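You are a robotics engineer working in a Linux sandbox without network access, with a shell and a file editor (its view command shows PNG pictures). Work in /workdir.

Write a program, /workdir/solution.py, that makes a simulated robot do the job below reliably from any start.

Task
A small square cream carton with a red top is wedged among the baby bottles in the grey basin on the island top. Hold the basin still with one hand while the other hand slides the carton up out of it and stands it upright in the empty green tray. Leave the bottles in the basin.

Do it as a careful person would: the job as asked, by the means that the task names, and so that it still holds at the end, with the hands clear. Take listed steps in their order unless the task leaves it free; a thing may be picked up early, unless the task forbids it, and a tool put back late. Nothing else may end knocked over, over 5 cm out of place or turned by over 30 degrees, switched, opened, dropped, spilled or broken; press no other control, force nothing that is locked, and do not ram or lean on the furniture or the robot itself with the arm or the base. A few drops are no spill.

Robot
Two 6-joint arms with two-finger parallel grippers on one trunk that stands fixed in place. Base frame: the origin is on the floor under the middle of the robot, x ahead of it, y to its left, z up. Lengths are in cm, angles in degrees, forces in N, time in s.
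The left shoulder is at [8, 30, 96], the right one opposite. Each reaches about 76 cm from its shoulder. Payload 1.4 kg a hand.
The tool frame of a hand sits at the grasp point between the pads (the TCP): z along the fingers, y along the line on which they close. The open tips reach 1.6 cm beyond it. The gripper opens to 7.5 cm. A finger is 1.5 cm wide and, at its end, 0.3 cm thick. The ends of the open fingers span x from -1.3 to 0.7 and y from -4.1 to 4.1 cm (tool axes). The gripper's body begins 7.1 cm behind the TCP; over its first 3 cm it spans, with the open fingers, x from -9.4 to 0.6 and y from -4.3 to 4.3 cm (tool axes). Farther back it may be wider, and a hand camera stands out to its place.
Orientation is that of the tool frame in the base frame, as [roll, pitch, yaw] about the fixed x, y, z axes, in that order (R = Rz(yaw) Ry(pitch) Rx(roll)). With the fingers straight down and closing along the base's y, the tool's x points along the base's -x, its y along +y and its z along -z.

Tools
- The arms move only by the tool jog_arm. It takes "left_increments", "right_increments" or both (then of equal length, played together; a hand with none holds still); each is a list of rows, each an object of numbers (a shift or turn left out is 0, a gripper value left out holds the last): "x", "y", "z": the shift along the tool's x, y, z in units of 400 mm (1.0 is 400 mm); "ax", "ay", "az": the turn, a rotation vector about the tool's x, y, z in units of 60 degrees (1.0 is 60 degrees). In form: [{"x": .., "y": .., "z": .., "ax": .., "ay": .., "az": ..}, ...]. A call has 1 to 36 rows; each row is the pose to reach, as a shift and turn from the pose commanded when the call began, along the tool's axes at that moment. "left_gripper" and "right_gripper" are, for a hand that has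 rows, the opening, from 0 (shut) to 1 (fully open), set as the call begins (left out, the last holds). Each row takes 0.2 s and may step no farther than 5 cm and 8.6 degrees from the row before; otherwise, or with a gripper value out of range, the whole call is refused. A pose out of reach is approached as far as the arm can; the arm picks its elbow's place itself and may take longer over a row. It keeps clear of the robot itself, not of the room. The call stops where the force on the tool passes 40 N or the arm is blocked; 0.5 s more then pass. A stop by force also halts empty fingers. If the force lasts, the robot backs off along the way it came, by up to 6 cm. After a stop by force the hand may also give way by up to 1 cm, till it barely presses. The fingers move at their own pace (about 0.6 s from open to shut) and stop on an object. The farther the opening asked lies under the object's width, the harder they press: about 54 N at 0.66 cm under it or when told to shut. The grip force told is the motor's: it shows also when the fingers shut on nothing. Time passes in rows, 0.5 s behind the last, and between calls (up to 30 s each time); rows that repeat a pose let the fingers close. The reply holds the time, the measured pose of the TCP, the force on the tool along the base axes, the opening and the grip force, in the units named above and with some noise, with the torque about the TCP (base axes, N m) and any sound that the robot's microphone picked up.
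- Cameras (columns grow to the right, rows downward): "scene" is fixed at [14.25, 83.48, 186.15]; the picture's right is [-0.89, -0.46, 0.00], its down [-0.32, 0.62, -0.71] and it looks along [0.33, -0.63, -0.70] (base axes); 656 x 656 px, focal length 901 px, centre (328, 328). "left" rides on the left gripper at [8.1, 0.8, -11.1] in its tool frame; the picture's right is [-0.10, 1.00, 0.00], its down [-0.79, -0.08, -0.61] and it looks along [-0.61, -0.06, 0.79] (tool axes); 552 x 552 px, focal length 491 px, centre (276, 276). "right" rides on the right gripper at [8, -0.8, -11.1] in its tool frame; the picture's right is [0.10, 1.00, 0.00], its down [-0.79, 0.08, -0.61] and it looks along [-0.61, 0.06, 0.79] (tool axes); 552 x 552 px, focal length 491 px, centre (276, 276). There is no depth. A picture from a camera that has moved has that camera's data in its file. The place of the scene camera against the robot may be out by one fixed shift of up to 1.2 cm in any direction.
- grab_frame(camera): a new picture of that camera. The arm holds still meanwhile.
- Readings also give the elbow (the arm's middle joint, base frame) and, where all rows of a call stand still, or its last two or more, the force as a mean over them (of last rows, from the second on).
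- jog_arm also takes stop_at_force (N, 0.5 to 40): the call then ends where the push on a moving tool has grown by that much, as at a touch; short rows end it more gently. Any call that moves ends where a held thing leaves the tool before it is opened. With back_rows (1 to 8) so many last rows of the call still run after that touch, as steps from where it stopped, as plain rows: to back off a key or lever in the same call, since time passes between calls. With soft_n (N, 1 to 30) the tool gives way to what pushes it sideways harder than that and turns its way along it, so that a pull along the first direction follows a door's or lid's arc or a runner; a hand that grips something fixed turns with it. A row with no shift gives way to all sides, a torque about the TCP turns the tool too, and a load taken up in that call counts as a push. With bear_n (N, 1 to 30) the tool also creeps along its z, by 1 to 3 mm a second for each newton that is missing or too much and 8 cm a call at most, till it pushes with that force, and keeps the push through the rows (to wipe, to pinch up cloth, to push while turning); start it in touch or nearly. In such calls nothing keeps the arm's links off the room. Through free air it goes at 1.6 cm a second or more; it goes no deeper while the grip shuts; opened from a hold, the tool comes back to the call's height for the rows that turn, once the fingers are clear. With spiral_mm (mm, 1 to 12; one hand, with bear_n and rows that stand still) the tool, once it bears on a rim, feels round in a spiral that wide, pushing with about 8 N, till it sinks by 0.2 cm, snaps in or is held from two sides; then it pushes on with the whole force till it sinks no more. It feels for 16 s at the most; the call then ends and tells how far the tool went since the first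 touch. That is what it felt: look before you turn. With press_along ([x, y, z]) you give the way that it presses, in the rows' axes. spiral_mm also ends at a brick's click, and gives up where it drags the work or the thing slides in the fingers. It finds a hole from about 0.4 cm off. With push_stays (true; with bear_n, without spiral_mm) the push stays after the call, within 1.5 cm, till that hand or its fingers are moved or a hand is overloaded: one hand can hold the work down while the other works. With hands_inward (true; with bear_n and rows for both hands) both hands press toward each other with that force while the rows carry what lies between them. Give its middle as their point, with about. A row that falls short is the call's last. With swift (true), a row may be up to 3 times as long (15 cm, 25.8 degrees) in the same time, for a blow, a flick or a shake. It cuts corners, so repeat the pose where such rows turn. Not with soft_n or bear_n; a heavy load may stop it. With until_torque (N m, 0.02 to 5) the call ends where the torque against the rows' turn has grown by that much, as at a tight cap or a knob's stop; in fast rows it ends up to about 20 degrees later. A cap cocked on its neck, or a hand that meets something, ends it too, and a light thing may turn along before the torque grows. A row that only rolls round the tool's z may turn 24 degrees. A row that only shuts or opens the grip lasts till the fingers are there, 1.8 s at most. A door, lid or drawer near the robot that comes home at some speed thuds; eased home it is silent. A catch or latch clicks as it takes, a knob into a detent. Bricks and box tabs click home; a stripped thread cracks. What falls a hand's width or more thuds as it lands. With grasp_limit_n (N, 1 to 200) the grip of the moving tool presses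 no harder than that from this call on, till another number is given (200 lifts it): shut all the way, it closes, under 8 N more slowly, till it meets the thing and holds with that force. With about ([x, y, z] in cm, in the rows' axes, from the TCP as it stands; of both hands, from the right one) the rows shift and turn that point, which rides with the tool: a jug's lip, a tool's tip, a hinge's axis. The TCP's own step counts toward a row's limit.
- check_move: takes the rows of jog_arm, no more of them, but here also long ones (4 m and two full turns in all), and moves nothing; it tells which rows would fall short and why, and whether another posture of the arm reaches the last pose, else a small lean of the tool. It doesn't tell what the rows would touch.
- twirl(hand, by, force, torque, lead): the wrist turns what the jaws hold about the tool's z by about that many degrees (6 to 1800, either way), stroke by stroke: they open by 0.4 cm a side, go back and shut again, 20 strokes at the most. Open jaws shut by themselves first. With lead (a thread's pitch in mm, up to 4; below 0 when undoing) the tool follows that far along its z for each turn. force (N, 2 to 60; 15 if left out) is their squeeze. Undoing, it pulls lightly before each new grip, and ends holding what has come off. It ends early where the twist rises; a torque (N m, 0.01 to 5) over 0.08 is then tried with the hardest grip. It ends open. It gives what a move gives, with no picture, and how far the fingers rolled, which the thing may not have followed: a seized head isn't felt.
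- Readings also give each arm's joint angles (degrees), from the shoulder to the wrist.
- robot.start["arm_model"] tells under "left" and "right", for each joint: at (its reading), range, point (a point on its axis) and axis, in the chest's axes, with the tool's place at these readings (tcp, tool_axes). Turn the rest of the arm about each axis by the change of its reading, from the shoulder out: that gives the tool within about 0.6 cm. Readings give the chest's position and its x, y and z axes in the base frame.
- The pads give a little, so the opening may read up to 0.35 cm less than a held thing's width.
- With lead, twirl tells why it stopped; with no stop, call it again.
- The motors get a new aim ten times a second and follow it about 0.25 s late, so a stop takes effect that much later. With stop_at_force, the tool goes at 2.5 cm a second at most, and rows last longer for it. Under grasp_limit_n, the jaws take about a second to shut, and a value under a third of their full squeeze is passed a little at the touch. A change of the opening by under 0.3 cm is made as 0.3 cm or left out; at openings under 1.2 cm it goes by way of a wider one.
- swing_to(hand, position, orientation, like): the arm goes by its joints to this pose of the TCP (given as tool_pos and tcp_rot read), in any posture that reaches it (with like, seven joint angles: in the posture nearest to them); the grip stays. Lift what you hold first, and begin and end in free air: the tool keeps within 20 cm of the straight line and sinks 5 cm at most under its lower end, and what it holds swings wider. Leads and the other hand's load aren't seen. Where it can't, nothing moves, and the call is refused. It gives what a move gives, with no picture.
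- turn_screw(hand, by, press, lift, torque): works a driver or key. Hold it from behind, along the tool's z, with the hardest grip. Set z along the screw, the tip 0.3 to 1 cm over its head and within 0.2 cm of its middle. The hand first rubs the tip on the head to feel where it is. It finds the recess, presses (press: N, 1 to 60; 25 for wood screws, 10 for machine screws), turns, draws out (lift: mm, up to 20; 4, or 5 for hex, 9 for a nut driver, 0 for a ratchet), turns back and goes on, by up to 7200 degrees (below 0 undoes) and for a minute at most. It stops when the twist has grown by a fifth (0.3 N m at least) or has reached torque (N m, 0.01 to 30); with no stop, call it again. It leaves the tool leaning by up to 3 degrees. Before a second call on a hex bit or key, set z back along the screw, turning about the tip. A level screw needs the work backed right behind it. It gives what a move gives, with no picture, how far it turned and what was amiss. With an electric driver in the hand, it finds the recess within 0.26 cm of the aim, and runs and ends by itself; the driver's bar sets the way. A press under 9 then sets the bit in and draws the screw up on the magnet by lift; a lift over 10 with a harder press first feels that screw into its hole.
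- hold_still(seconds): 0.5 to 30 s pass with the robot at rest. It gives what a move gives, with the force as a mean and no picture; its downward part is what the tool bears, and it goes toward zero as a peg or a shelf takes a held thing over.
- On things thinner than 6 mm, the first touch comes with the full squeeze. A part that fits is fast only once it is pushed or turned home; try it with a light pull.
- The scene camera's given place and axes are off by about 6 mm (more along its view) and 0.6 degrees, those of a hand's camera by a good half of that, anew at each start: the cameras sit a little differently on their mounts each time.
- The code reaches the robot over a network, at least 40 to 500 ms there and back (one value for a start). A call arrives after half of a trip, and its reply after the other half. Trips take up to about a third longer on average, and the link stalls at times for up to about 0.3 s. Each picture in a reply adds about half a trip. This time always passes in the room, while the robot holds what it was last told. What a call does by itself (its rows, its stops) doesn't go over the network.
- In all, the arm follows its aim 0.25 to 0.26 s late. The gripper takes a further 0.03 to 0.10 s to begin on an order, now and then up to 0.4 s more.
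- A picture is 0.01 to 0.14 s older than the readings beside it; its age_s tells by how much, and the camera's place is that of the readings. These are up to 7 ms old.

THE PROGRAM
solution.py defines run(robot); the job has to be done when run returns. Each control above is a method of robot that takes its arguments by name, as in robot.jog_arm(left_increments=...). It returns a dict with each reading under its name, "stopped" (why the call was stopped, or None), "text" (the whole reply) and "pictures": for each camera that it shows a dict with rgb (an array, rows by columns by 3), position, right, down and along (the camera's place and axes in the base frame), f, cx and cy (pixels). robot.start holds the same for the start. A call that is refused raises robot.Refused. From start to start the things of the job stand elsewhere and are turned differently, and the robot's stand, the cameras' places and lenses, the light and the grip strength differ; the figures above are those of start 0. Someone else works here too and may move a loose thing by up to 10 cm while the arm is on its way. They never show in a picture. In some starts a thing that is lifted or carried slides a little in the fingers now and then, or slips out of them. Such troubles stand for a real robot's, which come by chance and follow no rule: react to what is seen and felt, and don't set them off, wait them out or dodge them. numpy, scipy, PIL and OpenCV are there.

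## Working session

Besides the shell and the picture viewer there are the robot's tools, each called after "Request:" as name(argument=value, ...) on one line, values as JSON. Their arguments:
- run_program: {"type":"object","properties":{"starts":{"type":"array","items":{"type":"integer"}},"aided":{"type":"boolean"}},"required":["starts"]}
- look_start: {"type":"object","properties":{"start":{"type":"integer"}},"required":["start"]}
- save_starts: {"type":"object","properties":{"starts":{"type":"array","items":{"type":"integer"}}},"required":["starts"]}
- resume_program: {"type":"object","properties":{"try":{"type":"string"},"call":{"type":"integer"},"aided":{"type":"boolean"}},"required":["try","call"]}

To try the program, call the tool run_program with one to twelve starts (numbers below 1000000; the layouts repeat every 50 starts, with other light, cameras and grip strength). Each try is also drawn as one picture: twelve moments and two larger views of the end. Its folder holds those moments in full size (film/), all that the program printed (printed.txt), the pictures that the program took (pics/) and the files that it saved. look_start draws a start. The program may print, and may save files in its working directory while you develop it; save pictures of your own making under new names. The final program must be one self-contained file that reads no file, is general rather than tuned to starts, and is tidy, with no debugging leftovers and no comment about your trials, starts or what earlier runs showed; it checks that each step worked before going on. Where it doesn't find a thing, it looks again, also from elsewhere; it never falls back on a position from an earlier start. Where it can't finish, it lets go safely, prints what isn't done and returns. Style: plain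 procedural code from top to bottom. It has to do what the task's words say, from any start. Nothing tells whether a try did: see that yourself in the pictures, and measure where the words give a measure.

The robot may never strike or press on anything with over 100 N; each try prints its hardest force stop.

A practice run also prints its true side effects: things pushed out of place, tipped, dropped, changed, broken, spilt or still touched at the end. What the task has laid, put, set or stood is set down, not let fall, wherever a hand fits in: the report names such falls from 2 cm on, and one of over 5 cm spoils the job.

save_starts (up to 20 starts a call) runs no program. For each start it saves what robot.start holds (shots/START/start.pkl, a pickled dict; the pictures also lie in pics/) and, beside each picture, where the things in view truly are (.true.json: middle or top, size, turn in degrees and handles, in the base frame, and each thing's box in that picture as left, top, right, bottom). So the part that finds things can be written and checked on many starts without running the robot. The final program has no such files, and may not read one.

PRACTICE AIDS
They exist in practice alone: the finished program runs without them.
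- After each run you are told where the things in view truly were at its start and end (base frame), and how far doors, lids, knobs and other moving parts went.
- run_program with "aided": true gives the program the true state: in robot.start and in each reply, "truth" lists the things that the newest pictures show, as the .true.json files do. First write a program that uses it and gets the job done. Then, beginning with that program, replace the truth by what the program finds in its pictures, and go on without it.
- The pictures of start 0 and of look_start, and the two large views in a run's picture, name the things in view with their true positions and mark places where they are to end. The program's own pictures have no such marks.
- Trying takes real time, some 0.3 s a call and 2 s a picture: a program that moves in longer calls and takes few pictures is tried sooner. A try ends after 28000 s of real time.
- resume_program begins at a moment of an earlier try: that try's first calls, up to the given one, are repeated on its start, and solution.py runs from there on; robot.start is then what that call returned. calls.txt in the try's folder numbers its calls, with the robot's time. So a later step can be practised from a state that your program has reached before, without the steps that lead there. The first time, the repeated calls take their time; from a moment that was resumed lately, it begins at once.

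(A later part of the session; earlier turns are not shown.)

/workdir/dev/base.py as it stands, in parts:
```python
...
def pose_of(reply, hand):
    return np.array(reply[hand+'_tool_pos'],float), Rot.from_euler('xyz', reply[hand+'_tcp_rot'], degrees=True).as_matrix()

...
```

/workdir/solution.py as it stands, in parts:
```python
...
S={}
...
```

View /workdir/runs/003_start7/film.png

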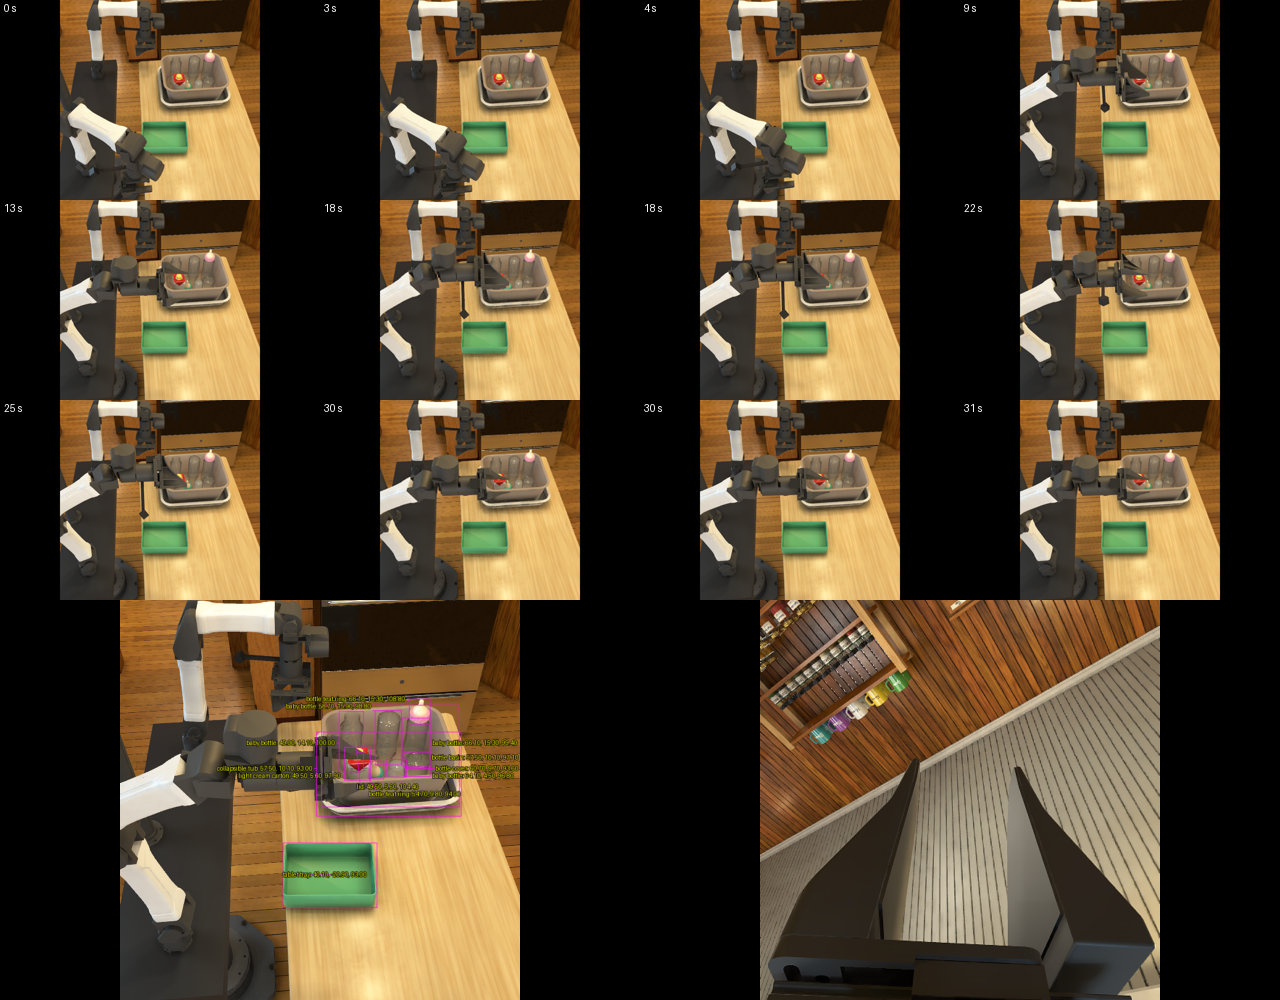

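```bash
cd /workdir; cat > dev/grip_view.py <<'E'
import pickle,sys,numpy as np,cv2
sys.path.insert(0,'dev')
from base import *
L=pickle.load(open('runs/003_start7/log.pkl','rb'))
def proj(pic,P):
    d=np.atleast_2d(P)-pic['position']; z=d@pic['along']
    return np.stack([pic['cx']+pic['f']*(d@pic['right'])/z,pic['cy']+pic['f']*(d@pic['down'])/z],-1)
outs=[]
for i,plane in [(4,'xz'),(3,'xz'),(7,'xz'),(5,'yz'),(2,'yz'),(9,'xz')]:
    e=L[i]; pic=e['reply']['pictures']['scene']; p,R=pose_of(e['last'],'right')
    v=R.T@(p-pic['position']); print(i,v/np.linalg.norm(v),np.linalg.norm(v))
    # rectify onto the tool plane
    s=24; a=np.arange(-14,12,1/s); b=np.arange(-20,5,1/s)
    A,B=np.meshgrid(a,b,indexing='ij')
    T=np.stack([A,0*A,B],-1) if plane=='xz' else np.stack([0*A-2,A,B],-1)
    uv=proj(pic,T.reshape(-1,3)@R.T+p).reshape(*A.shape,2).astype(np.float32)
    im=cv2.remap(pic['rgb'],uv[...,0],uv[...,1],cv2.INTER_CUBIC)
    im=(255*(im/255.)**0.55).astype(np.uint8)
    for x in range(-14,12,2):
        for z in range(-20,5,2): cv2.circle(im,(int((z+20)*s),int((x+14)*s)),2,(255,0,0) if x and z else (0,255,255),-1)
    outs.append(im)
cv2.imwrite('view/g.png',np.vstack([np.hstack(outs[:3]),np.hstack(outs[3:])])[...,::-1])
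E
python3 dev/grip_view.py
```

```text
4 [-0.06630811  0.98909223  0.13152866] 87.67700382654508
3 [0.98925617 0.06076682 0.13296478] 87.65794715825825
7 [-0.06444691  0.99037898  0.12245845] 87.78035372450944
5 [-0.79783167  0.58810472  0.13265542] 87.55632758401873
2 [0.71674985 0.68547004 0.12806433] 87.5463540074628
9 [0.98631914 0.06632764 0.15091452] 87.60066095641061
```

View /workdir/view/g.png

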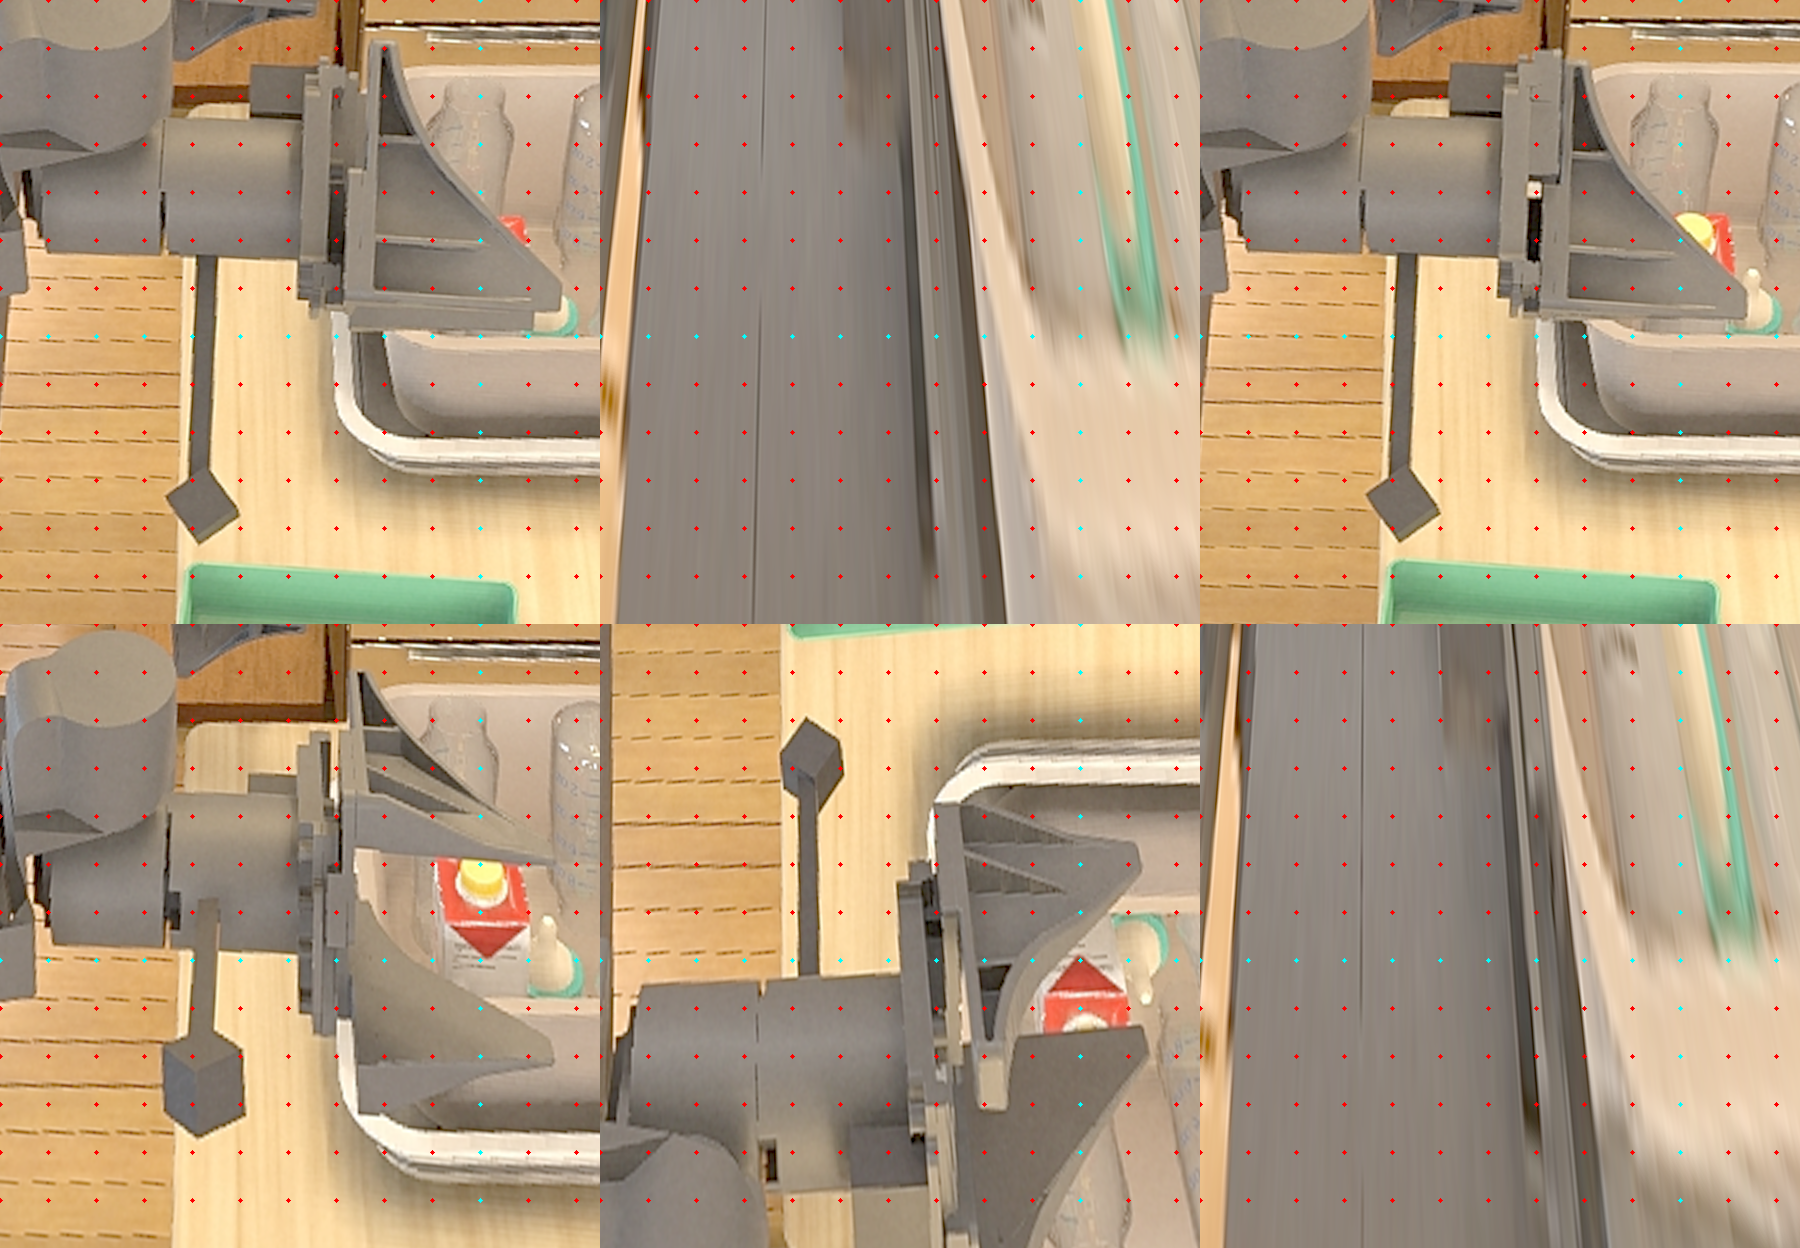

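```bash
cd /workdir; sed -i "s/\[(4,'xz').*\]:/[(3,'yz'),(9,'yz'),(7,'xz')]:/; s/cv2.imwrite.*/outs2=[cv2.resize((255*(L[i]['reply']['pictures']['right']['rgb']\/255.)**0.6).astype(np.uint8),(600,600)) for i in (6,8,10)]; cv2.imwrite('view\/g.png',np.vstack([np.hstack(outs),np.hstack(outs2)])[...,::-1])/" dev/grip_view.py; python3 dev/grip_view.py; python3 -c "
import pickle
L=pickle.load(open('runs/003_start7/log.pkl','rb'))
for i in (6,8,10): print(L[i]['last']['right_width'])"
```

```text
3 [0.98925617 0.06076682 0.13296478] 87.65794715825825
9 [0.98631914 0.06632764 0.15091452] 87.60066095641061
7 [-0.06444691  0.99037898  0.12245845] 87.78035372450944
7.5
0.0
3.81
```

View /workdir/view/g.png

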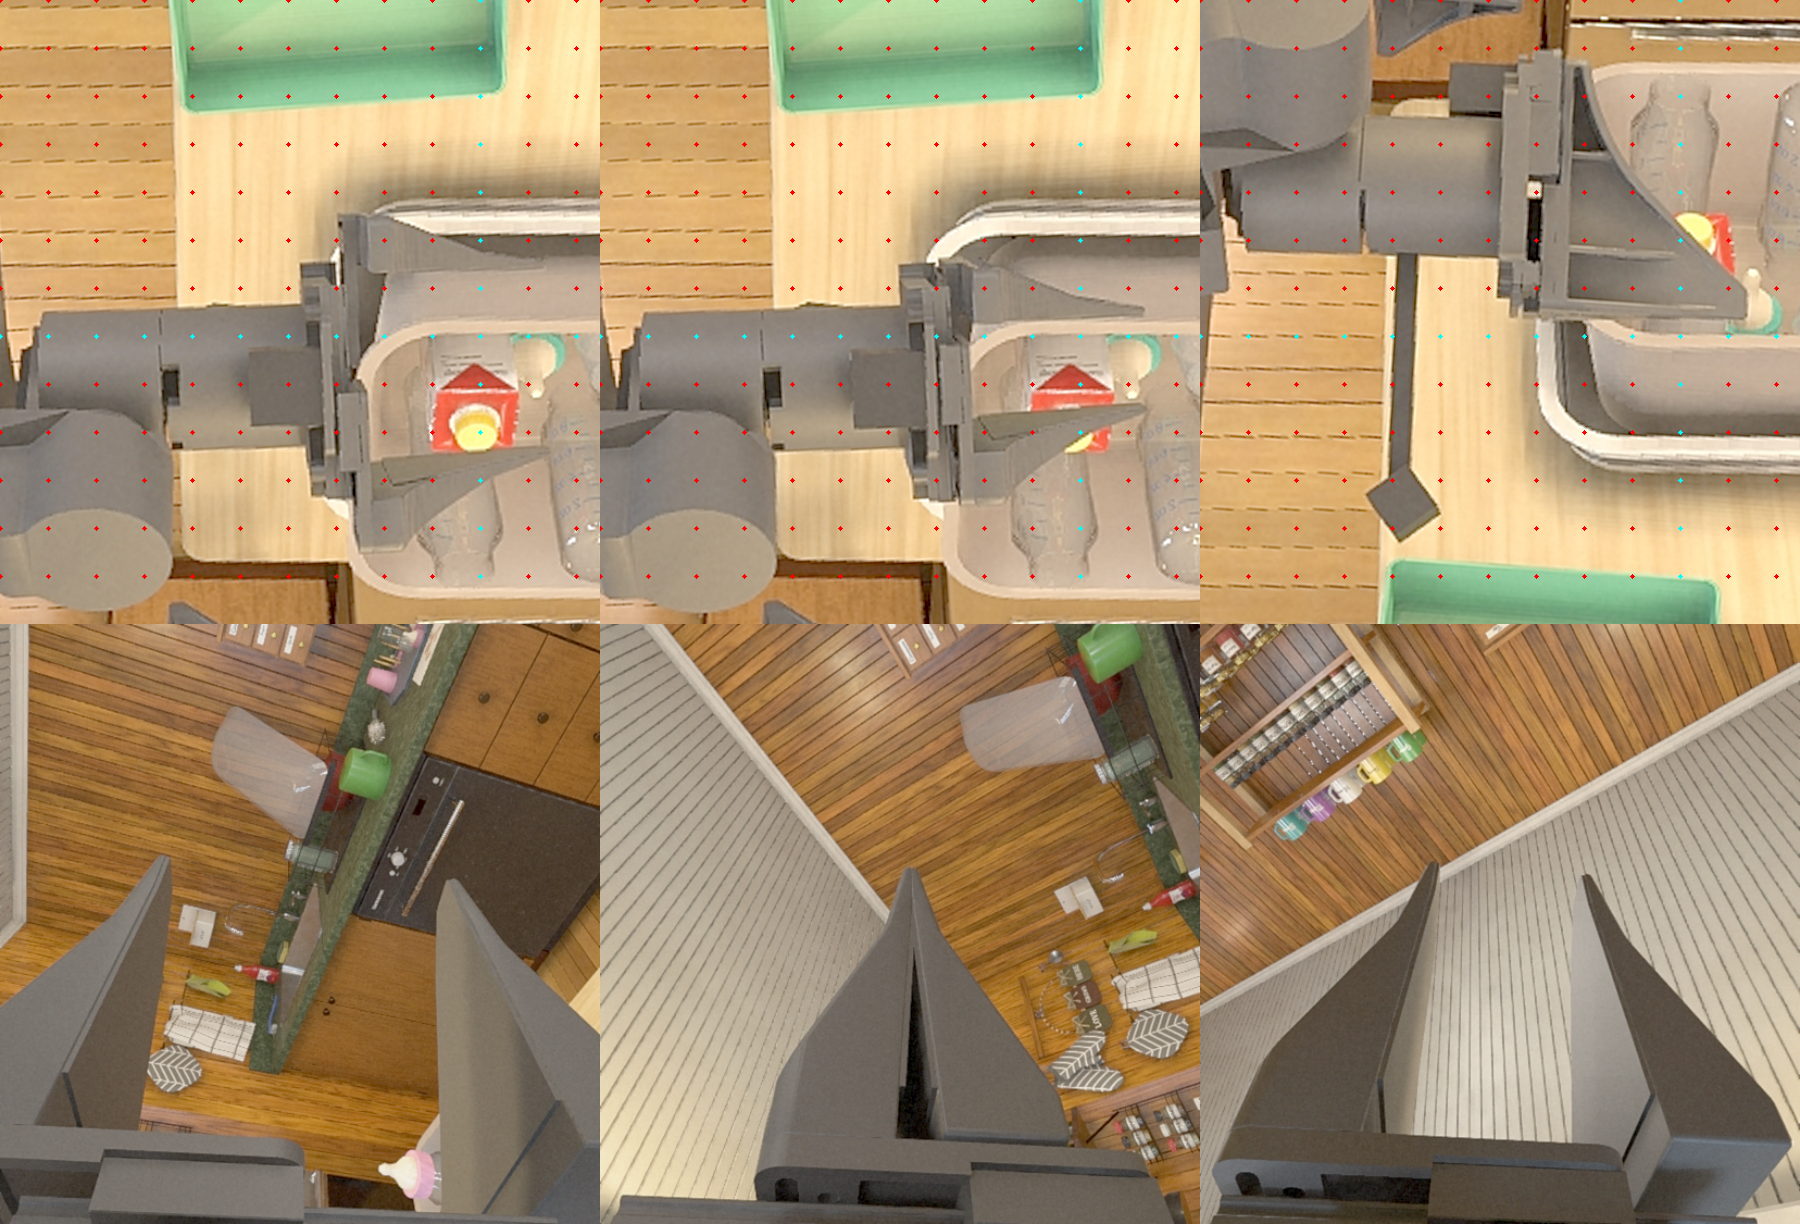

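```bash
cd /workdir; cat > dev/kin.py <<'E'
import numpy as np, json, pickle
from scipy.spatial.transform import Rotation as Rot
UP,FORE,LINK,HAND,CRANK=26.4,25.22,7.4,16.64,4.4
BEND=13.77
def axes(az,tilt,roll=0):
    az,tilt,roll=np.broadcast_arrays(*[np.radians(np.asarray(a,float)) for a in (az,tilt,roll)])
    z=np.stack([np.sin(tilt)*np.cos(az),np.sin(tilt)*np.sin(az),-np.cos(tilt)],-1)
    y=np.stack([-np.sin(az),np.cos(az),0*az],-1); x=np.cross(y,z)
    c,s=np.cos(roll)[...,None],np.sin(roll)[...,None]
    return np.stack([c*x+s*y,c*y-s*x,z],-1)
def ik(side,p,R):
    """side +1 left -1 right. returns q (...,6), spare reach, joints"""
    x,y,z=R[...,0],R[...,1],R[...,2]
    w=p-HAND*z-CRANK*x-np.array([6,30*side,96.])
    psi=np.arctan2(w[...,1],w[...,0])
    e=np.stack([np.cos(psi),np.sin(psi),0*psi],-1); n=np.stack([-np.sin(psi),np.cos(psi),0*psi],-1)
    pitch=np.arctan2((z*e).sum(-1),z[...,2])%(2*np.pi)
    yaw=np.arcsin(np.clip((z*n).sum(-1),-1,1))
    r=np.hypot(w[...,0],w[...,1])-2-LINK*np.sin(pitch); h=w[...,2]-LINK*np.cos(pitch)
    d=np.hypot(r,h)
    el=np.arccos(np.clip((d*d-UP**2-FORE**2)/(2*UP*FORE),-1,1))
    q2=np.arctan2(r,h)-np.arctan2(FORE*np.sin(el),UP+FORE*np.cos(el))
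    q4=el+np.radians(BEND); q5=pitch-q2-q4
    x0=e*np.cos(pitch)[...,None]+np.array([0,0,-1.])*np.sin(pitch)[...,None]
    y0=np.cross(z,x0)
    roll=np.arctan2((x*y0).sum(-1),(x*x0).sum(-1))
    q=np.degrees(np.stack([-side*psi,q2,q4,q5,np.pi/2+side*yaw,-side*roll],-1))
    return q,UP+FORE-d
LO=np.array([-148,-88,2,-88,2,-118.]);HI=np.array([173,118,175,88,178,118.])
def reach(side,p,R):
    q,s=ik(side,p,R)
    return np.minimum(s,np.minimum(q-LO,HI-q).min(-1)/3)
def grip_points(w):
    P=[]
    for z,xm,t in [(1.6,-.7,.3),(.6,-1.5,.45),(-.3,-2.2,.65),(-1.2,-3,.85),(-2.4,-4.1,1.5),(-3.6,-5.3,2.15),(-4.8,-7,2.8),(-6,-10,2.8),(-7,-10,2.8)]:
        for x in np.linspace(xm,.7,int((.7-xm)/1.2)+2):
            for s in (-1,1):
                P+= [(x,s*w/2,z,0,1),(x,s*(w/2+t),z,0,0)]
    for z in(-7.1,-9.5):
        for x in (0.6,-3,-6.5,-10):
            for y in np.linspace(-4.5,4.5,7): P.append((x,y,z,0,0))
    for z in(-11,-14,-17,-20): P.append((-4.4,0,z,3,0))
    for x in np.arange(-1,8,1.): P.append((x,0,-12.7+.07*(x+1),.55,0))
    P.append((8.8,0,-12.05,1.7,0))
    return np.array(P)
def rrect(x,y,a,b,r):
    dx,dy=np.abs(x)-a+r,np.abs(y)-b+r
    return np.hypot(np.maximum(dx,0),np.maximum(dy,0))+np.minimum(np.maximum(dx,dy),0)-r
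def comb(a,b): return np.hypot(np.maximum(a,0),np.maximum(b,0))+np.minimum(np.maximum(a,b),0)
BOT=[(8.5,-4,2.9,105.5),(8.5,-4,2.0,108.7),(-1.2,-5.8,2.9,106.3),(-8.6,-5.2,2.9,108),(-8.6,-5.2,1.2,111.5),(-6.6,5.6,2.9,102.3),(2.8,.3,2.45,96.8),(1.2,6.2,2.45,96.8),(-3.2,.4,2.6,95.8)]
def sdf(L,wall=True):
    x,y,z=L[...,0],L[...,1],L[...,2]
    d=z-91.3
    rr=rrect(x,y,15,12.5,4.5)
    if wall:
        d=np.minimum(d,comb(np.abs(rr+.5)-.5,np.abs(z-103.1)-.3))
        d=np.minimum(d,comb(np.abs(rr+.9+(103.4-z)*.13)-.15,z-103.4))
    d=np.minimum(d,comb(np.abs(rr-.75)-.75,z-95.5))
    for bx,by,r,t in BOT: d=np.minimum(d,comb(np.hypot(x-bx,y-by)-r,z-t))
    return d
def sdf_carton(L): return comb(rrect(L[...,0]-8,L[...,1]-4.5,2.85,2.85,.15),L[...,2]-103.3)
def layout(k):
    t=json.load(open(f'shots/{k}/pics/000_scene.true.json'))['things']
    b=[x for x in t if x['name']=='bottle basin'][0]; tr=[x for x in t if x['name']=='tablet tray' and 'top' in x][0]
    return np.array(b['centre'][:2]+[0]),b['yaw'],np.array(tr['top']),tr['yaw']
E
cat > dev/search1.py <<'E'
import sys; sys.path.insert(0,'dev')
from kin import *
print(ik(-1,np.array([45,-30,135.]),axes(0,90,40)),ik(-1,np.array([23.7,-46.24,103.41]),axes(0,0)),ik(1,np.array([23.7,46.32,103.49]),axes(0,0)))
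G=grip_points(7.5)
A,T,Ro,Sx=[a.ravel() for a in np.meshgrid(np.arange(-180,180,5),np.arange(-30,86,5),np.arange(-20,21,10),[-1,0],indexing='ij')]
Rl=axes(A,T,Ro)
res={}
for kind,z in (('body',101.9),('cap',104.6)):
    pl=np.stack([8+Sx*np.cos(np.radians(A)),4.5+Sx*np.sin(np.radians(A)),0*A+z],-1)
    g=G if kind=='body' else grip_points(5)
    W=np.einsum('nij,kj->nki',Rl,g[:,:3])+pl[:,None]
    env=(sdf(W)-g[:,3]).min(1); car=(sdf_carton(W)-g[:,3]).min(1)
    res[kind]=(pl,env,car)
for k in range(40):
    b,yaw,tr,ty=layout(k); Rb=Rot.from_euler('z',yaw,degrees=True).as_matrix()
    print(k,yaw,np.round(Rb@[8,4.5,0]+b,1)[:2],tr[:2])
    for side in(1,-1):
        dt=np.hypot(tr[0]-6,tr[1]-30*side)
        out=f'   {"L" if side>0 else "R"} tray {dt:.0f}'
        for kind in('body','cap'):
            pl,env,car=res[kind]
            r=reach(side,pl@Rb.T+b,Rb@Rl)
            sc=np.minimum(np.minimum(env,r),car*2 if kind=='body' else np.where(Ro==0,9,-9))
            i=sc.argmax(); out+=f' | {kind} {sc[i]:5.2f} az {(A[i]+yaw+180)%360-180:4.0f} tilt {T[i]:3d} roll {Ro[i]:3d} s {Sx[i]:2d} env {env[i]:.1f} car {car[i]:.1f} reach {r[i]:.1f}'
        print(out)
E
python3 dev/search1.py
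```

```text
(array([ -7.20892978, -12.75573597,  75.29555459,  27.46018137,
        82.79107022,  40.        ]), np.float64(7.259221911763113)) (array([-36.30999464,   1.5586391 ,  90.63783911,  87.8035218 ,
        90.        , -36.30999464]), np.float64(11.178080385750967)) (array([-36.44444176,   1.69834747,  90.30830455,  87.99334798,
        90.        , -36.44444176]), np.float64(11.086035595579922))
0 180.0 [64.5 20. ] [ 57.1 -12. ]
   L tray 66 | body  0.67 az   10 tilt  45 roll   0 s -1 env 0.7 car 0.5 reach 0.9 | cap  2.64 az   10 tilt  55 roll   0 s -1 env 2.6 car -0.2 reach 3.6
   R tray 54 | body -0.24 az   45 tilt  85 roll -10 s -1 env -0.2 car -0.1 reach -0.2 | cap -0.98 az   40 tilt  85 roll   0 s -1 env 0.8 car 0.5 reach -1.0
1 0.0 [55.8 -7.5] [70.6 14.7]
   L tray 66 | body  0.78 az  -75 tilt  60 roll  10 s  0 env 1.1 car 0.4 reach 1.2 | cap  2.65 az  -65 tilt  65 roll   0 s  0 env 2.6 car -0.0 reach 3.1
   R tray 79 | body  0.91 az   -5 tilt  40 roll -10 s -1 env 0.9 car 0.6 reach 1.6 | cap  2.35 az    0 tilt  45 roll   0 s -1 env 2.3 car -0.3 reach 2.9
2 -135.0 [53.   2.9] [ 63.9 -21.1]
   L tray 77 | body  0.64 az  -50 tilt  35 roll -10 s -1 env 0.6 car 0.6 reach 0.9 | cap  1.54 az  -30 tilt  40 roll   0 s  0 env 1.6 car -0.4 reach 1.5
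   R tray 59 | body  0.67 az   55 tilt  45 roll   0 s -1 env 0.7 car 0.5 reach 2.6 | cap  2.64 az   55 tilt  55 roll   0 s -1 env 2.6 car -0.2 reach 5.1
3 0.0 [59.8 -7.5] [62.  16.4]
   L tray 58 | body  0.60 az   10 tilt  70 roll -10 s -1 env 0.6 car 0.4 reach 0.7 | cap  2.20 az  -60 tilt  70 roll   0 s  0 env 2.2 car 0.1 reach 2.4
   R tray 73 | body  0.70 az   10 tilt  65 roll -10 s -1 env 0.7 car 0.3 reach 10.3 | cap  1.78 az   10 tilt  50 roll   0 s -1 env 1.8 car -0.3 reach 2.9
4 180.0 [49.5  7.2] [ 40.9 -22.5]
   L tray 63 | body  0.71 az   15 tilt  30 roll  10 s -1 env 0.7 car 0.4 reach 1.1 | cap  2.68 az   20 tilt  50 roll   0 s -1 env 2.7 car -0.3 reach 4.9
   R tray 36 | body  0.67 az   10 tilt  45 roll   0 s -1 env 0.7 car 0.5 reach 1.5 | cap  2.68 az   20 tilt  50 roll   0 s -1 env 2.7 car -0.3 reach 3.2
5 -45.0 [56.4 -7.9] [73.9  7.6]
   L tray 71 | body  0.70 az  -35 tilt  65 roll -10 s -1 env 0.7 car 0.3 reach 6.8 | cap  1.11 az  -30 tilt  55 roll   0 s -1 env 1.1 car -0.2 reach 1.3
   R tray 78 | body  0.87 az   30 tilt  35 roll -20 s -1 env 1.0 car 0.4 reach 1.5 | cap  1.20 az   45 tilt  45 roll   0 s  0 env 1.2 car -0.3 reach 2.1
6 -135.0 [60.2  9.8] [ 74.  -19.7]
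   L tray 84 | body  0.16 az  -25 tilt  40 roll  10 s  0 env 0.2 car 0.4 reach 0.2 | cap  1.53 az   35 tilt  70 roll   0 s -1 env 1.5 car 0.1 reach 1.8
   R tray 69 | body  0.29 az   45 tilt  60 roll   0 s -1 env 0.3 car 0.9 reach 0.9 | cap  2.20 az   50 tilt  70 roll   0 s  0 env 2.2 car 0.1 reach 2.2
7 180.0 [49.5  5.6] [ 40.1 -20.9]
   L tray 61 | body  0.70 az   15 tilt  35 roll  20 s  0 env 0.7 car 0.5 reach 0.9 | cap  2.68 az   20 tilt  50 roll   0 s -1 env 2.7 car -0.3 reach 4.0
   R tray 35 | body  0.67 az   10 tilt  45 roll   0 s -1 env 0.7 car 0.5 reach 2.5 | cap  2.70 az   30 tilt  45 roll   0 s -1 env 2.7 car -0.3 reach 2.7
8 -135.0 [55.4  9.5] [ 65.1 -17.2]
   L tray 76 | body  0.64 az  -50 tilt  35 roll -10 s -1 env 0.6 car 0.6 reach 0.9 | cap  1.93 az   40 tilt  70 roll   0 s -1 env 1.9 car 0.1 reach 2.0
   R tray 60 | body  0.56 az   55 tilt  55 roll   0 s  0 env 0.6 car 0.5 reach 1.1 | cap  2.55 az   50 tilt  60 roll   0 s -1 env 2.6 car -0.1 reach 3.0
9 -135.0 [53.6  7.7] [ 64.1 -18.1]
   L tray 75 | body  0.81 az  -45 tilt  30 roll  10 s -1 env 0.8 car 0.5 reach 0.9 | cap  1.79 az  -45 tilt  40 roll   0 s  0 env 1.8 car -0.4 reach 2.2
   R tray 59 | body  0.57 az   50 tilt  50 roll   0 s -1 env 0.6 car 0.7 reach 2.4 | cap  2.64 az   55 tilt  55 roll   0 s -1 env 2.6 car -0.2 reach 2.7
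10 -135.0 [40.4  8.4] [ 60.7 -12. ]
   L tray 69 | body  1.33 az  -55 tilt  15 roll -10 s -1 env 1.4 car 0.7 reach 3.4 | cap  3.15 az  -15 tilt  20 roll   0 s  0 env 3.1 car -0.4 reach 3.5
   R tray 58 | body  0.71 az   60 tilt  30 roll  10 s -1 env 0.7 car 0.4 reach 1.7 | cap  2.77 az   75 tilt  40 roll   0 s -1 env 2.8 car -0.4 reach 3.1
11 -135.0 [44.9  3.9] [ 64.3 -15.4]
   L tray 74 | body  1.30 az  -60 tilt  25 roll -10 s  0 env 1.3 car 0.7 reach 2.1 | cap  2.61 az  -25 tilt  30 roll   0 s  0 env 2.6 car -0.4 reach 3.1
   R tray 60 | body  0.71 az   60 tilt  30 roll  10 s -1 env 0.7 car 0.4 reach 1.3 | cap  2.73 az   70 tilt  45 roll   0 s -1 env 2.7 car -0.3 reach 4.7
12 0.0 [65.5 -7.7] [69.3 21.8]
   L tray 64 | body -0.01 az  -70 tilt  85 roll  10 s -1 env -0.0 car 0.2 reach 2.1 | cap  1.44 az  -50 tilt  75 roll   0 s -1 env 1.5 car 0.2 reach 1.4
   R tray 82 | body  0.70 az   10 tilt  65 roll -10 s -1 env 0.7 car 0.3 reach 5.9 | cap  0.97 az   15 tilt  55 roll   0 s -1 env 1.1 car -0.2 reach 1.0
13 180.0 [49.5  8. ] [ 42.2 -14.2]
   L tray 57 | body  0.71 az   15 tilt  30 roll  10 s -1 env 0.7 car 0.4 reach 1.5 | cap  2.73 az   25 tilt  45 roll   0 s -1 env 2.7 car -0.3 reach 2.9
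   R tray 39 | body  0.67 az   10 tilt  45 roll   0 s -1 env 0.7 car 0.5 reach 1.0 | cap  2.68 az   20 tilt  50 roll   0 s -1 env 2.7 car -0.3 reach 2.7
14 180.0 [64.5 14.4] [ 61.4 -16.8]
   L tray 73 | body  0.57 az    5 tilt  50 roll   0 s -1 env 0.6 car 0.7 reach 1.9 | cap  2.55 az    5 tilt  60 roll   0 s -1 env 2.6 car -0.1 reach 4.5
   R tray 57 | body  0.04 az   15 tilt  85 roll  10 s  0 env 0.0 car 0.2 reach 1.0 | cap  1.09 az   35 tilt  80 roll   0 s -1 env 1.1 car 0.3 reach 1.1
15 -135.0 [49.7 -0.9] [ 62.9 -30.2]
   L tray 83 | body  0.87 az  -60 tilt  35 roll -20 s -1 env 1.0 car 0.4 reach 1.0 | cap  1.79 az  -45 tilt  40 roll   0 s  0 env 1.8 car -0.4 reach 2.0
   R tray 57 | body  0.70 az   60 tilt  35 roll  20 s  0 env 0.7 car 0.5 reach 1.0 | cap  2.73 az   70 tilt  45 roll   0 s -1 env 2.7 car -0.3 reach 2.9
16 0.0 [65.5 -7.1] [67.  20.1]
   L tray 62 | body -0.01 az  -70 tilt  85 roll  10 s -1 env -0.0 car 0.2 reach 2.3 | cap  1.52 az  -50 tilt  75 roll   0 s -1 env 1.5 car 0.2 reach 1.7
   R tray 79 | body  0.70 az   10 tilt  65 roll -10 s -1 env 0.7 car 0.3 reach 5.6 | cap  0.78 az   20 tilt  65 roll   0 s  0 env 0.8 car -0.0 reach 4.0
17 -135.0 [44.8 -1.1] [ 58.1 -18.4]
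   L tray 71 | body  1.21 az  -55 tilt  30 roll -10 s -1 env 1.3 car 0.6 reach 2.9 | cap  2.21 az  -30 tilt  35 roll   0 s  0 env 2.2 car -0.4 reach 2.9
   R tray 53 | body  0.78 az   60 tilt  25 roll  20 s -1 env 0.8 car 0.4 reach 1.6 | cap  2.77 az   75 tilt  40 roll   0 s -1 env 2.8 car -0.4 reach 4.1
18 -135.0 [49.7 -0.9] [ 66.1 -26.8]
   L tray 83 | body  0.87 az  -60 tilt  35 roll -20 s -1 env 1.0 car 0.4 reach 1.0 | cap  1.79 az  -45 tilt  40 roll   0 s  0 env 1.8 car -0.4 reach 2.0
   R tray 60 | body  0.70 az   60 tilt  35 roll  20 s  0 env 0.7 car 0.5 reach 1.0 | cap  2.73 az   70 tilt  45 roll   0 s -1 env 2.7 car -0.3 reach 2.9
19 0.0 [65.5 -0.9] [63.7 21.7]
   L tray 58 | body  0.60 az   10 tilt  70 roll -10 s -1 env 0.6 car 0.4 reach 1.2 | cap  1.83 az  -50 tilt  70 roll   0 s -1 env 1.8 car 0.1 reach 2.3
   R tray 77 | body  0.70 az   10 tilt  65 roll -10 s -1 env 0.7 car 0.3 reach 2.9 | cap  0.78 az   20 tilt  65 roll   0 s  0 env 0.8 car -0.0 reach 1.7
20 -135.0 [52.3  6.4] [ 63.1 -14. ]
   L tray 72 | body  0.99 az  -45 tilt  30 roll -10 s -1 env 1.0 car 0.5 reach 1.0 | cap  1.79 az  -45 tilt  40 roll   0 s  0 env 1.8 car -0.4 reach 2.8
   R tray 59 | body  0.67 az   55 tilt  45 roll   0 s -1 env 0.7 car 0.5 reach 1.6 | cap  2.64 az   55 tilt  55 roll   0 s -1 env 2.6 car -0.2 reach 4.2
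21 180.0 [49.5  7.6] [ 44.9 -16.8]
   L tray 61 | body  0.71 az   15 tilt  30 roll  10 s -1 env 0.7 car 0.4 reach 1.3 | cap  2.68 az   20 tilt  50 roll   0 s -1 env 2.7 car -0.3 reach 5.2
   R tray 41 | body  0.67 az   10 tilt  45 roll   0 s -1 env 0.7 car 0.5 reach 1.2 | cap  2.68 az   20 tilt  50 roll   0 s -1 env 2.7 car -0.3 reach 2.9
22 -135.0 [42.3  6.5] [ 55.4 -16.3]
   L tray 68 | body  1.33 az  -55 tilt  15 roll -10 s -1 env 1.4 car 0.7 reach 1.9 | cap  2.98 az  -20 tilt  25 roll   0 s  0 env 3.0 car -0.4 reach 3.8
   R tray 51 | body  0.71 az   60 tilt  30 roll  10 s -1 env 0.7 car 0.4 reach 1.6 | cap  2.77 az   75 tilt  40 roll   0 s -1 env 2.8 car -0.4 reach 2.8
23 0.0 [65.5 -7.6] [75.5 20.6]
   L tray 70 | body -0.01 az  -70 tilt  85 roll  10 s -1 env -0.0 car 0.2 reach 2.1 | cap  1.48 az  -50 tilt  75 roll   0 s -1 env 1.5 car 0.2 reach 1.5
   R tray 86 | body  0.70 az   10 tilt  65 roll -10 s -1 env 0.7 car 0.3 reach 5.8 | cap  0.94 az   15 tilt  55 roll   0 s -1 env 1.1 car -0.2 reach 0.9
24 -135.0 [50.1 -1.3] [ 67.5 -15.8]
   L tray 77 | body  0.71 az  -55 tilt  35 roll -10 s -1 env 0.7 car 0.6 reach 1.1 | cap  1.68 az  -35 tilt  40 roll   0 s  0 env 1.8 car -0.4 reach 1.7
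   R tray 63 | body  0.70 az   60 tilt  35 roll  20 s  0 env 0.7 car 0.5 reach 0.8 | cap  2.73 az   70 tilt  45 roll   0 s -1 env 2.7 car -0.3 reach 2.7
25 -135.0 [50.3  5.6] [ 69.6 -13.7]
   L tray 77 | body  1.21 az  -55 tilt  30 roll -10 s -1 env 1.3 car 0.6 reach 1.5 | cap  2.21 az  -30 tilt  35 roll   0 s  0 env 2.2 car -0.4 reach 2.4
   R tray 66 | body  0.67 az   55 tilt  45 roll   0 s -1 env 0.7 car 0.5 reach 3.4 | cap  2.68 az   65 tilt  50 roll   0 s -1 env 2.7 car -0.3 reach 2.8Traceback (most recent call last):
  File "/workdir/dev/search1.py", line 15, in <module>
    b,yaw,tr,ty=layout(k); Rb=Rot.from_euler('z',yaw,degrees=True).as_matrix()
                ~~~~~~^^^
  File "/workdir/dev/kin.py", line 64, in layout
    b=[x for x in t if x['name']=='bottle basin'][0]; tr=[x for x in t if x['name']=='tablet tray' and 'top' in x][0]
                                                         ~~~~~~~~~~~~~~~~~~~~~~~~~~~~~~~~~~~~~~~~~~~~~~~~~~~~~~~~~^^^
IndexError: list index out of range
```

```bash
cd /workdir; cat > dev/mot.py <<'E'
def fk(side,q):
    q=np.radians(q); psi=-side*q[0]
    e=np.array([np.cos(psi),np.sin(psi),0]); n=np.array([-np.sin(psi),np.cos(psi),0]); up=np.array([0,0,1.])
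    d=lambda a: e*np.sin(a)+up*np.cos(a)
    pitch=q[1]+q[2]+q[3]; yaw=side*(q[4]-np.pi/2); roll=-side*q[5]
    w=np.array([6,30*side,96.])+2*e+UP*d(q[1])+FORE*d(q[1]+q[2]-np.radians(BEND))+LINK*d(pitch)
    z=d(pitch)*np.cos(yaw)+n*np.sin(yaw); x0=d(pitch+np.pi/2); y0=np.cross(z,x0)
    x=x0*np.cos(roll)+y0*np.sin(roll)
    return w+HAND*z+CRANK*x,np.stack([x,np.cross(z,x),z],-1)
SIDE=dict(left=1,right=-1)
LOG=[];S={}
def pose_of(reply, hand):
    return np.array(reply[hand+'_tool_pos'],float), Rot.from_euler('xyz', reply[hand+'_tcp_rot'], degrees=True).as_matrix()
def follow(robot,hand,path,**kw):
    for i in range(0,len(path),35):
        p0,R0=pose_of(S['last'],hand); rows=[]
        part=path[i:i+35]
        for p,R in part+part[-1:]:
            a=R0.T@(p-p0)/40; b=Rot.from_matrix(R0.T@R).as_rotvec(degrees=True)/60
            rows.append(dict(zip(('x','y','z','ax','ay','az'),map(float,[*a,*b]))))
        r=robot.jog_arm(**{hand+'_increments':rows},**kw); S['last']=r
        p1,R1=pose_of(r,hand)
        print(hand,'to',np.round(p,1),'err',np.round(p1-p,2),np.round(Rot.from_matrix(R1@R.T).as_rotvec(degrees=True),1),'F',r[hand+'_wrist_force'],'w',r[hand+'_width'],r[hand+'_grip_force'],r['stopped'],'t',r['time'],[l for l in r['text'].split('\n') if 'reach' in l or 'sound' in l or 'heard' in l])
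        if r['stopped']: break
    return r
def line(robot,hand,p,R=None,step=2.5,**kw):
    p0,R0=pose_of(S['last'],hand); R=R0 if R is None else R; p=np.array(p,float)
    w=Rot.from_matrix(R@R0.T).as_rotvec()
    n=int(max(1,np.ceil(np.linalg.norm(p-p0)/step),np.ceil(np.degrees(np.linalg.norm(w))/6)))
    return follow(robot,hand,[(p0+(p-p0)*k/n,Rot.from_rotvec(w*k/n).as_matrix()@R0) for k in range(1,n+1)],**kw)
def swing(robot,hand,p,R,**kw):
    s=SIDE[hand]; p0,R0=pose_of(S['last'],hand); p=np.array(p,float)
    q0=ik(s,p0,R0)[0]; q1,sp=ik(s,p,R)
    if reach(s,p,R)<0: print('UNREACHABLE',p,q1,sp); return
    n=int(max(1,np.ceil(np.linalg.norm(p-p0)/2.5),np.ceil(np.abs(q1-q0).max()/4)))
    return follow(robot,hand,[fk(s,q0+(q1-q0)*k/n) for k in range(1,n+1)],**kw)
def snap(robot,cam,tag=''):
    r=robot.grab_frame(camera=cam)
    LOG.append(dict(cam=cam,tag=tag,last={k:v for k,v in S['last'].items() if k!='pictures'},pic=r['pictures'][cam],truth=r.get('truth')))
    return r
def save(): pickle.dump(LOG,open('log.pkl','wb'))
def raise_arm(robot,hand):
    p,R=pose_of(S['last'],hand); s=SIDE[hand]
    az=np.degrees(np.arctan2(p[1]-30*s,p[0]-6))
    if p[2]<98: line(robot,hand,[p[0],p[1],100],axes(0,10))
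    swing(robot,hand,[p[0],p[1],120],axes(az,55))
def thing(truth,name,key='centre'):
    return [t for t in truth if t['name']==name and key in t][0]
E
cat dev/kin.py dev/mot.py > solution.py; cat >> solution.py <<'E'
def run(robot):
    S['last']=robot.start
    for h in SIDE: raise_arm(robot,h)
    home={h:pose_of(S['last'],h) for h in SIDE}
    tr=snap(robot,'scene')['truth']
    b=thing(tr,'bottle basin'); c=np.array(thing(tr,'light cream carton')['centre']); c[2]=103.3
    for h in SIDE:
        s=SIDE[h]; az=np.degrees(np.arctan2(c[1]-30*s,c[0]-6))
        for tilt,back,up,daz in [(30,16,13,0),(45,16,13,0),(55,14,9,0),(45,9,9,0),(55,8,7,0),(55,8,7,15),(55,8,7,-15),(62,6,6,0),(45,16,13,0)]:
            a=np.radians(az+daz); p=c-back*np.array([np.cos(a),np.sin(a),0])+[0,0,up]; R=axes(az+daz,tilt)
            if reach(s,p,R)<.7: continue
            G=grip_points(7.5); Rb=Rot.from_euler('z',b['yaw'],degrees=True).as_matrix()
            if (sdf((G[:,:3]@R.T+p-[*b['centre'][:2],0])@Rb)-G[:,3]).min()<1.8: continue
            if pose_of(S['last'],h)[0][2]>119: swing(robot,h,p+[0,0,4],axes(az+daz,tilt+15))
            swing(robot,h,p,R)
            snap(robot,h,(tilt,back,up,daz))
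        p,R=pose_of(S['last'],h); swing(robot,h,p+[0,0,5],axes(az,65)); swing(robot,h,*home[h])
    save()
E
python3 -c "
exec(open('solution.py').read())
q=np.array([20,30,70,10,120,40.])
for s in (1,-1): print(ik(s,*fk(s,q)))"
```

```text
(array([ 20.,  30.,  70.,  10., 120.,  40.]), np.float64(6.087582411778783))
(array([ 20.,  30.,  70.,  10., 120.,  40.]), np.float64(6.087582411778783))
```

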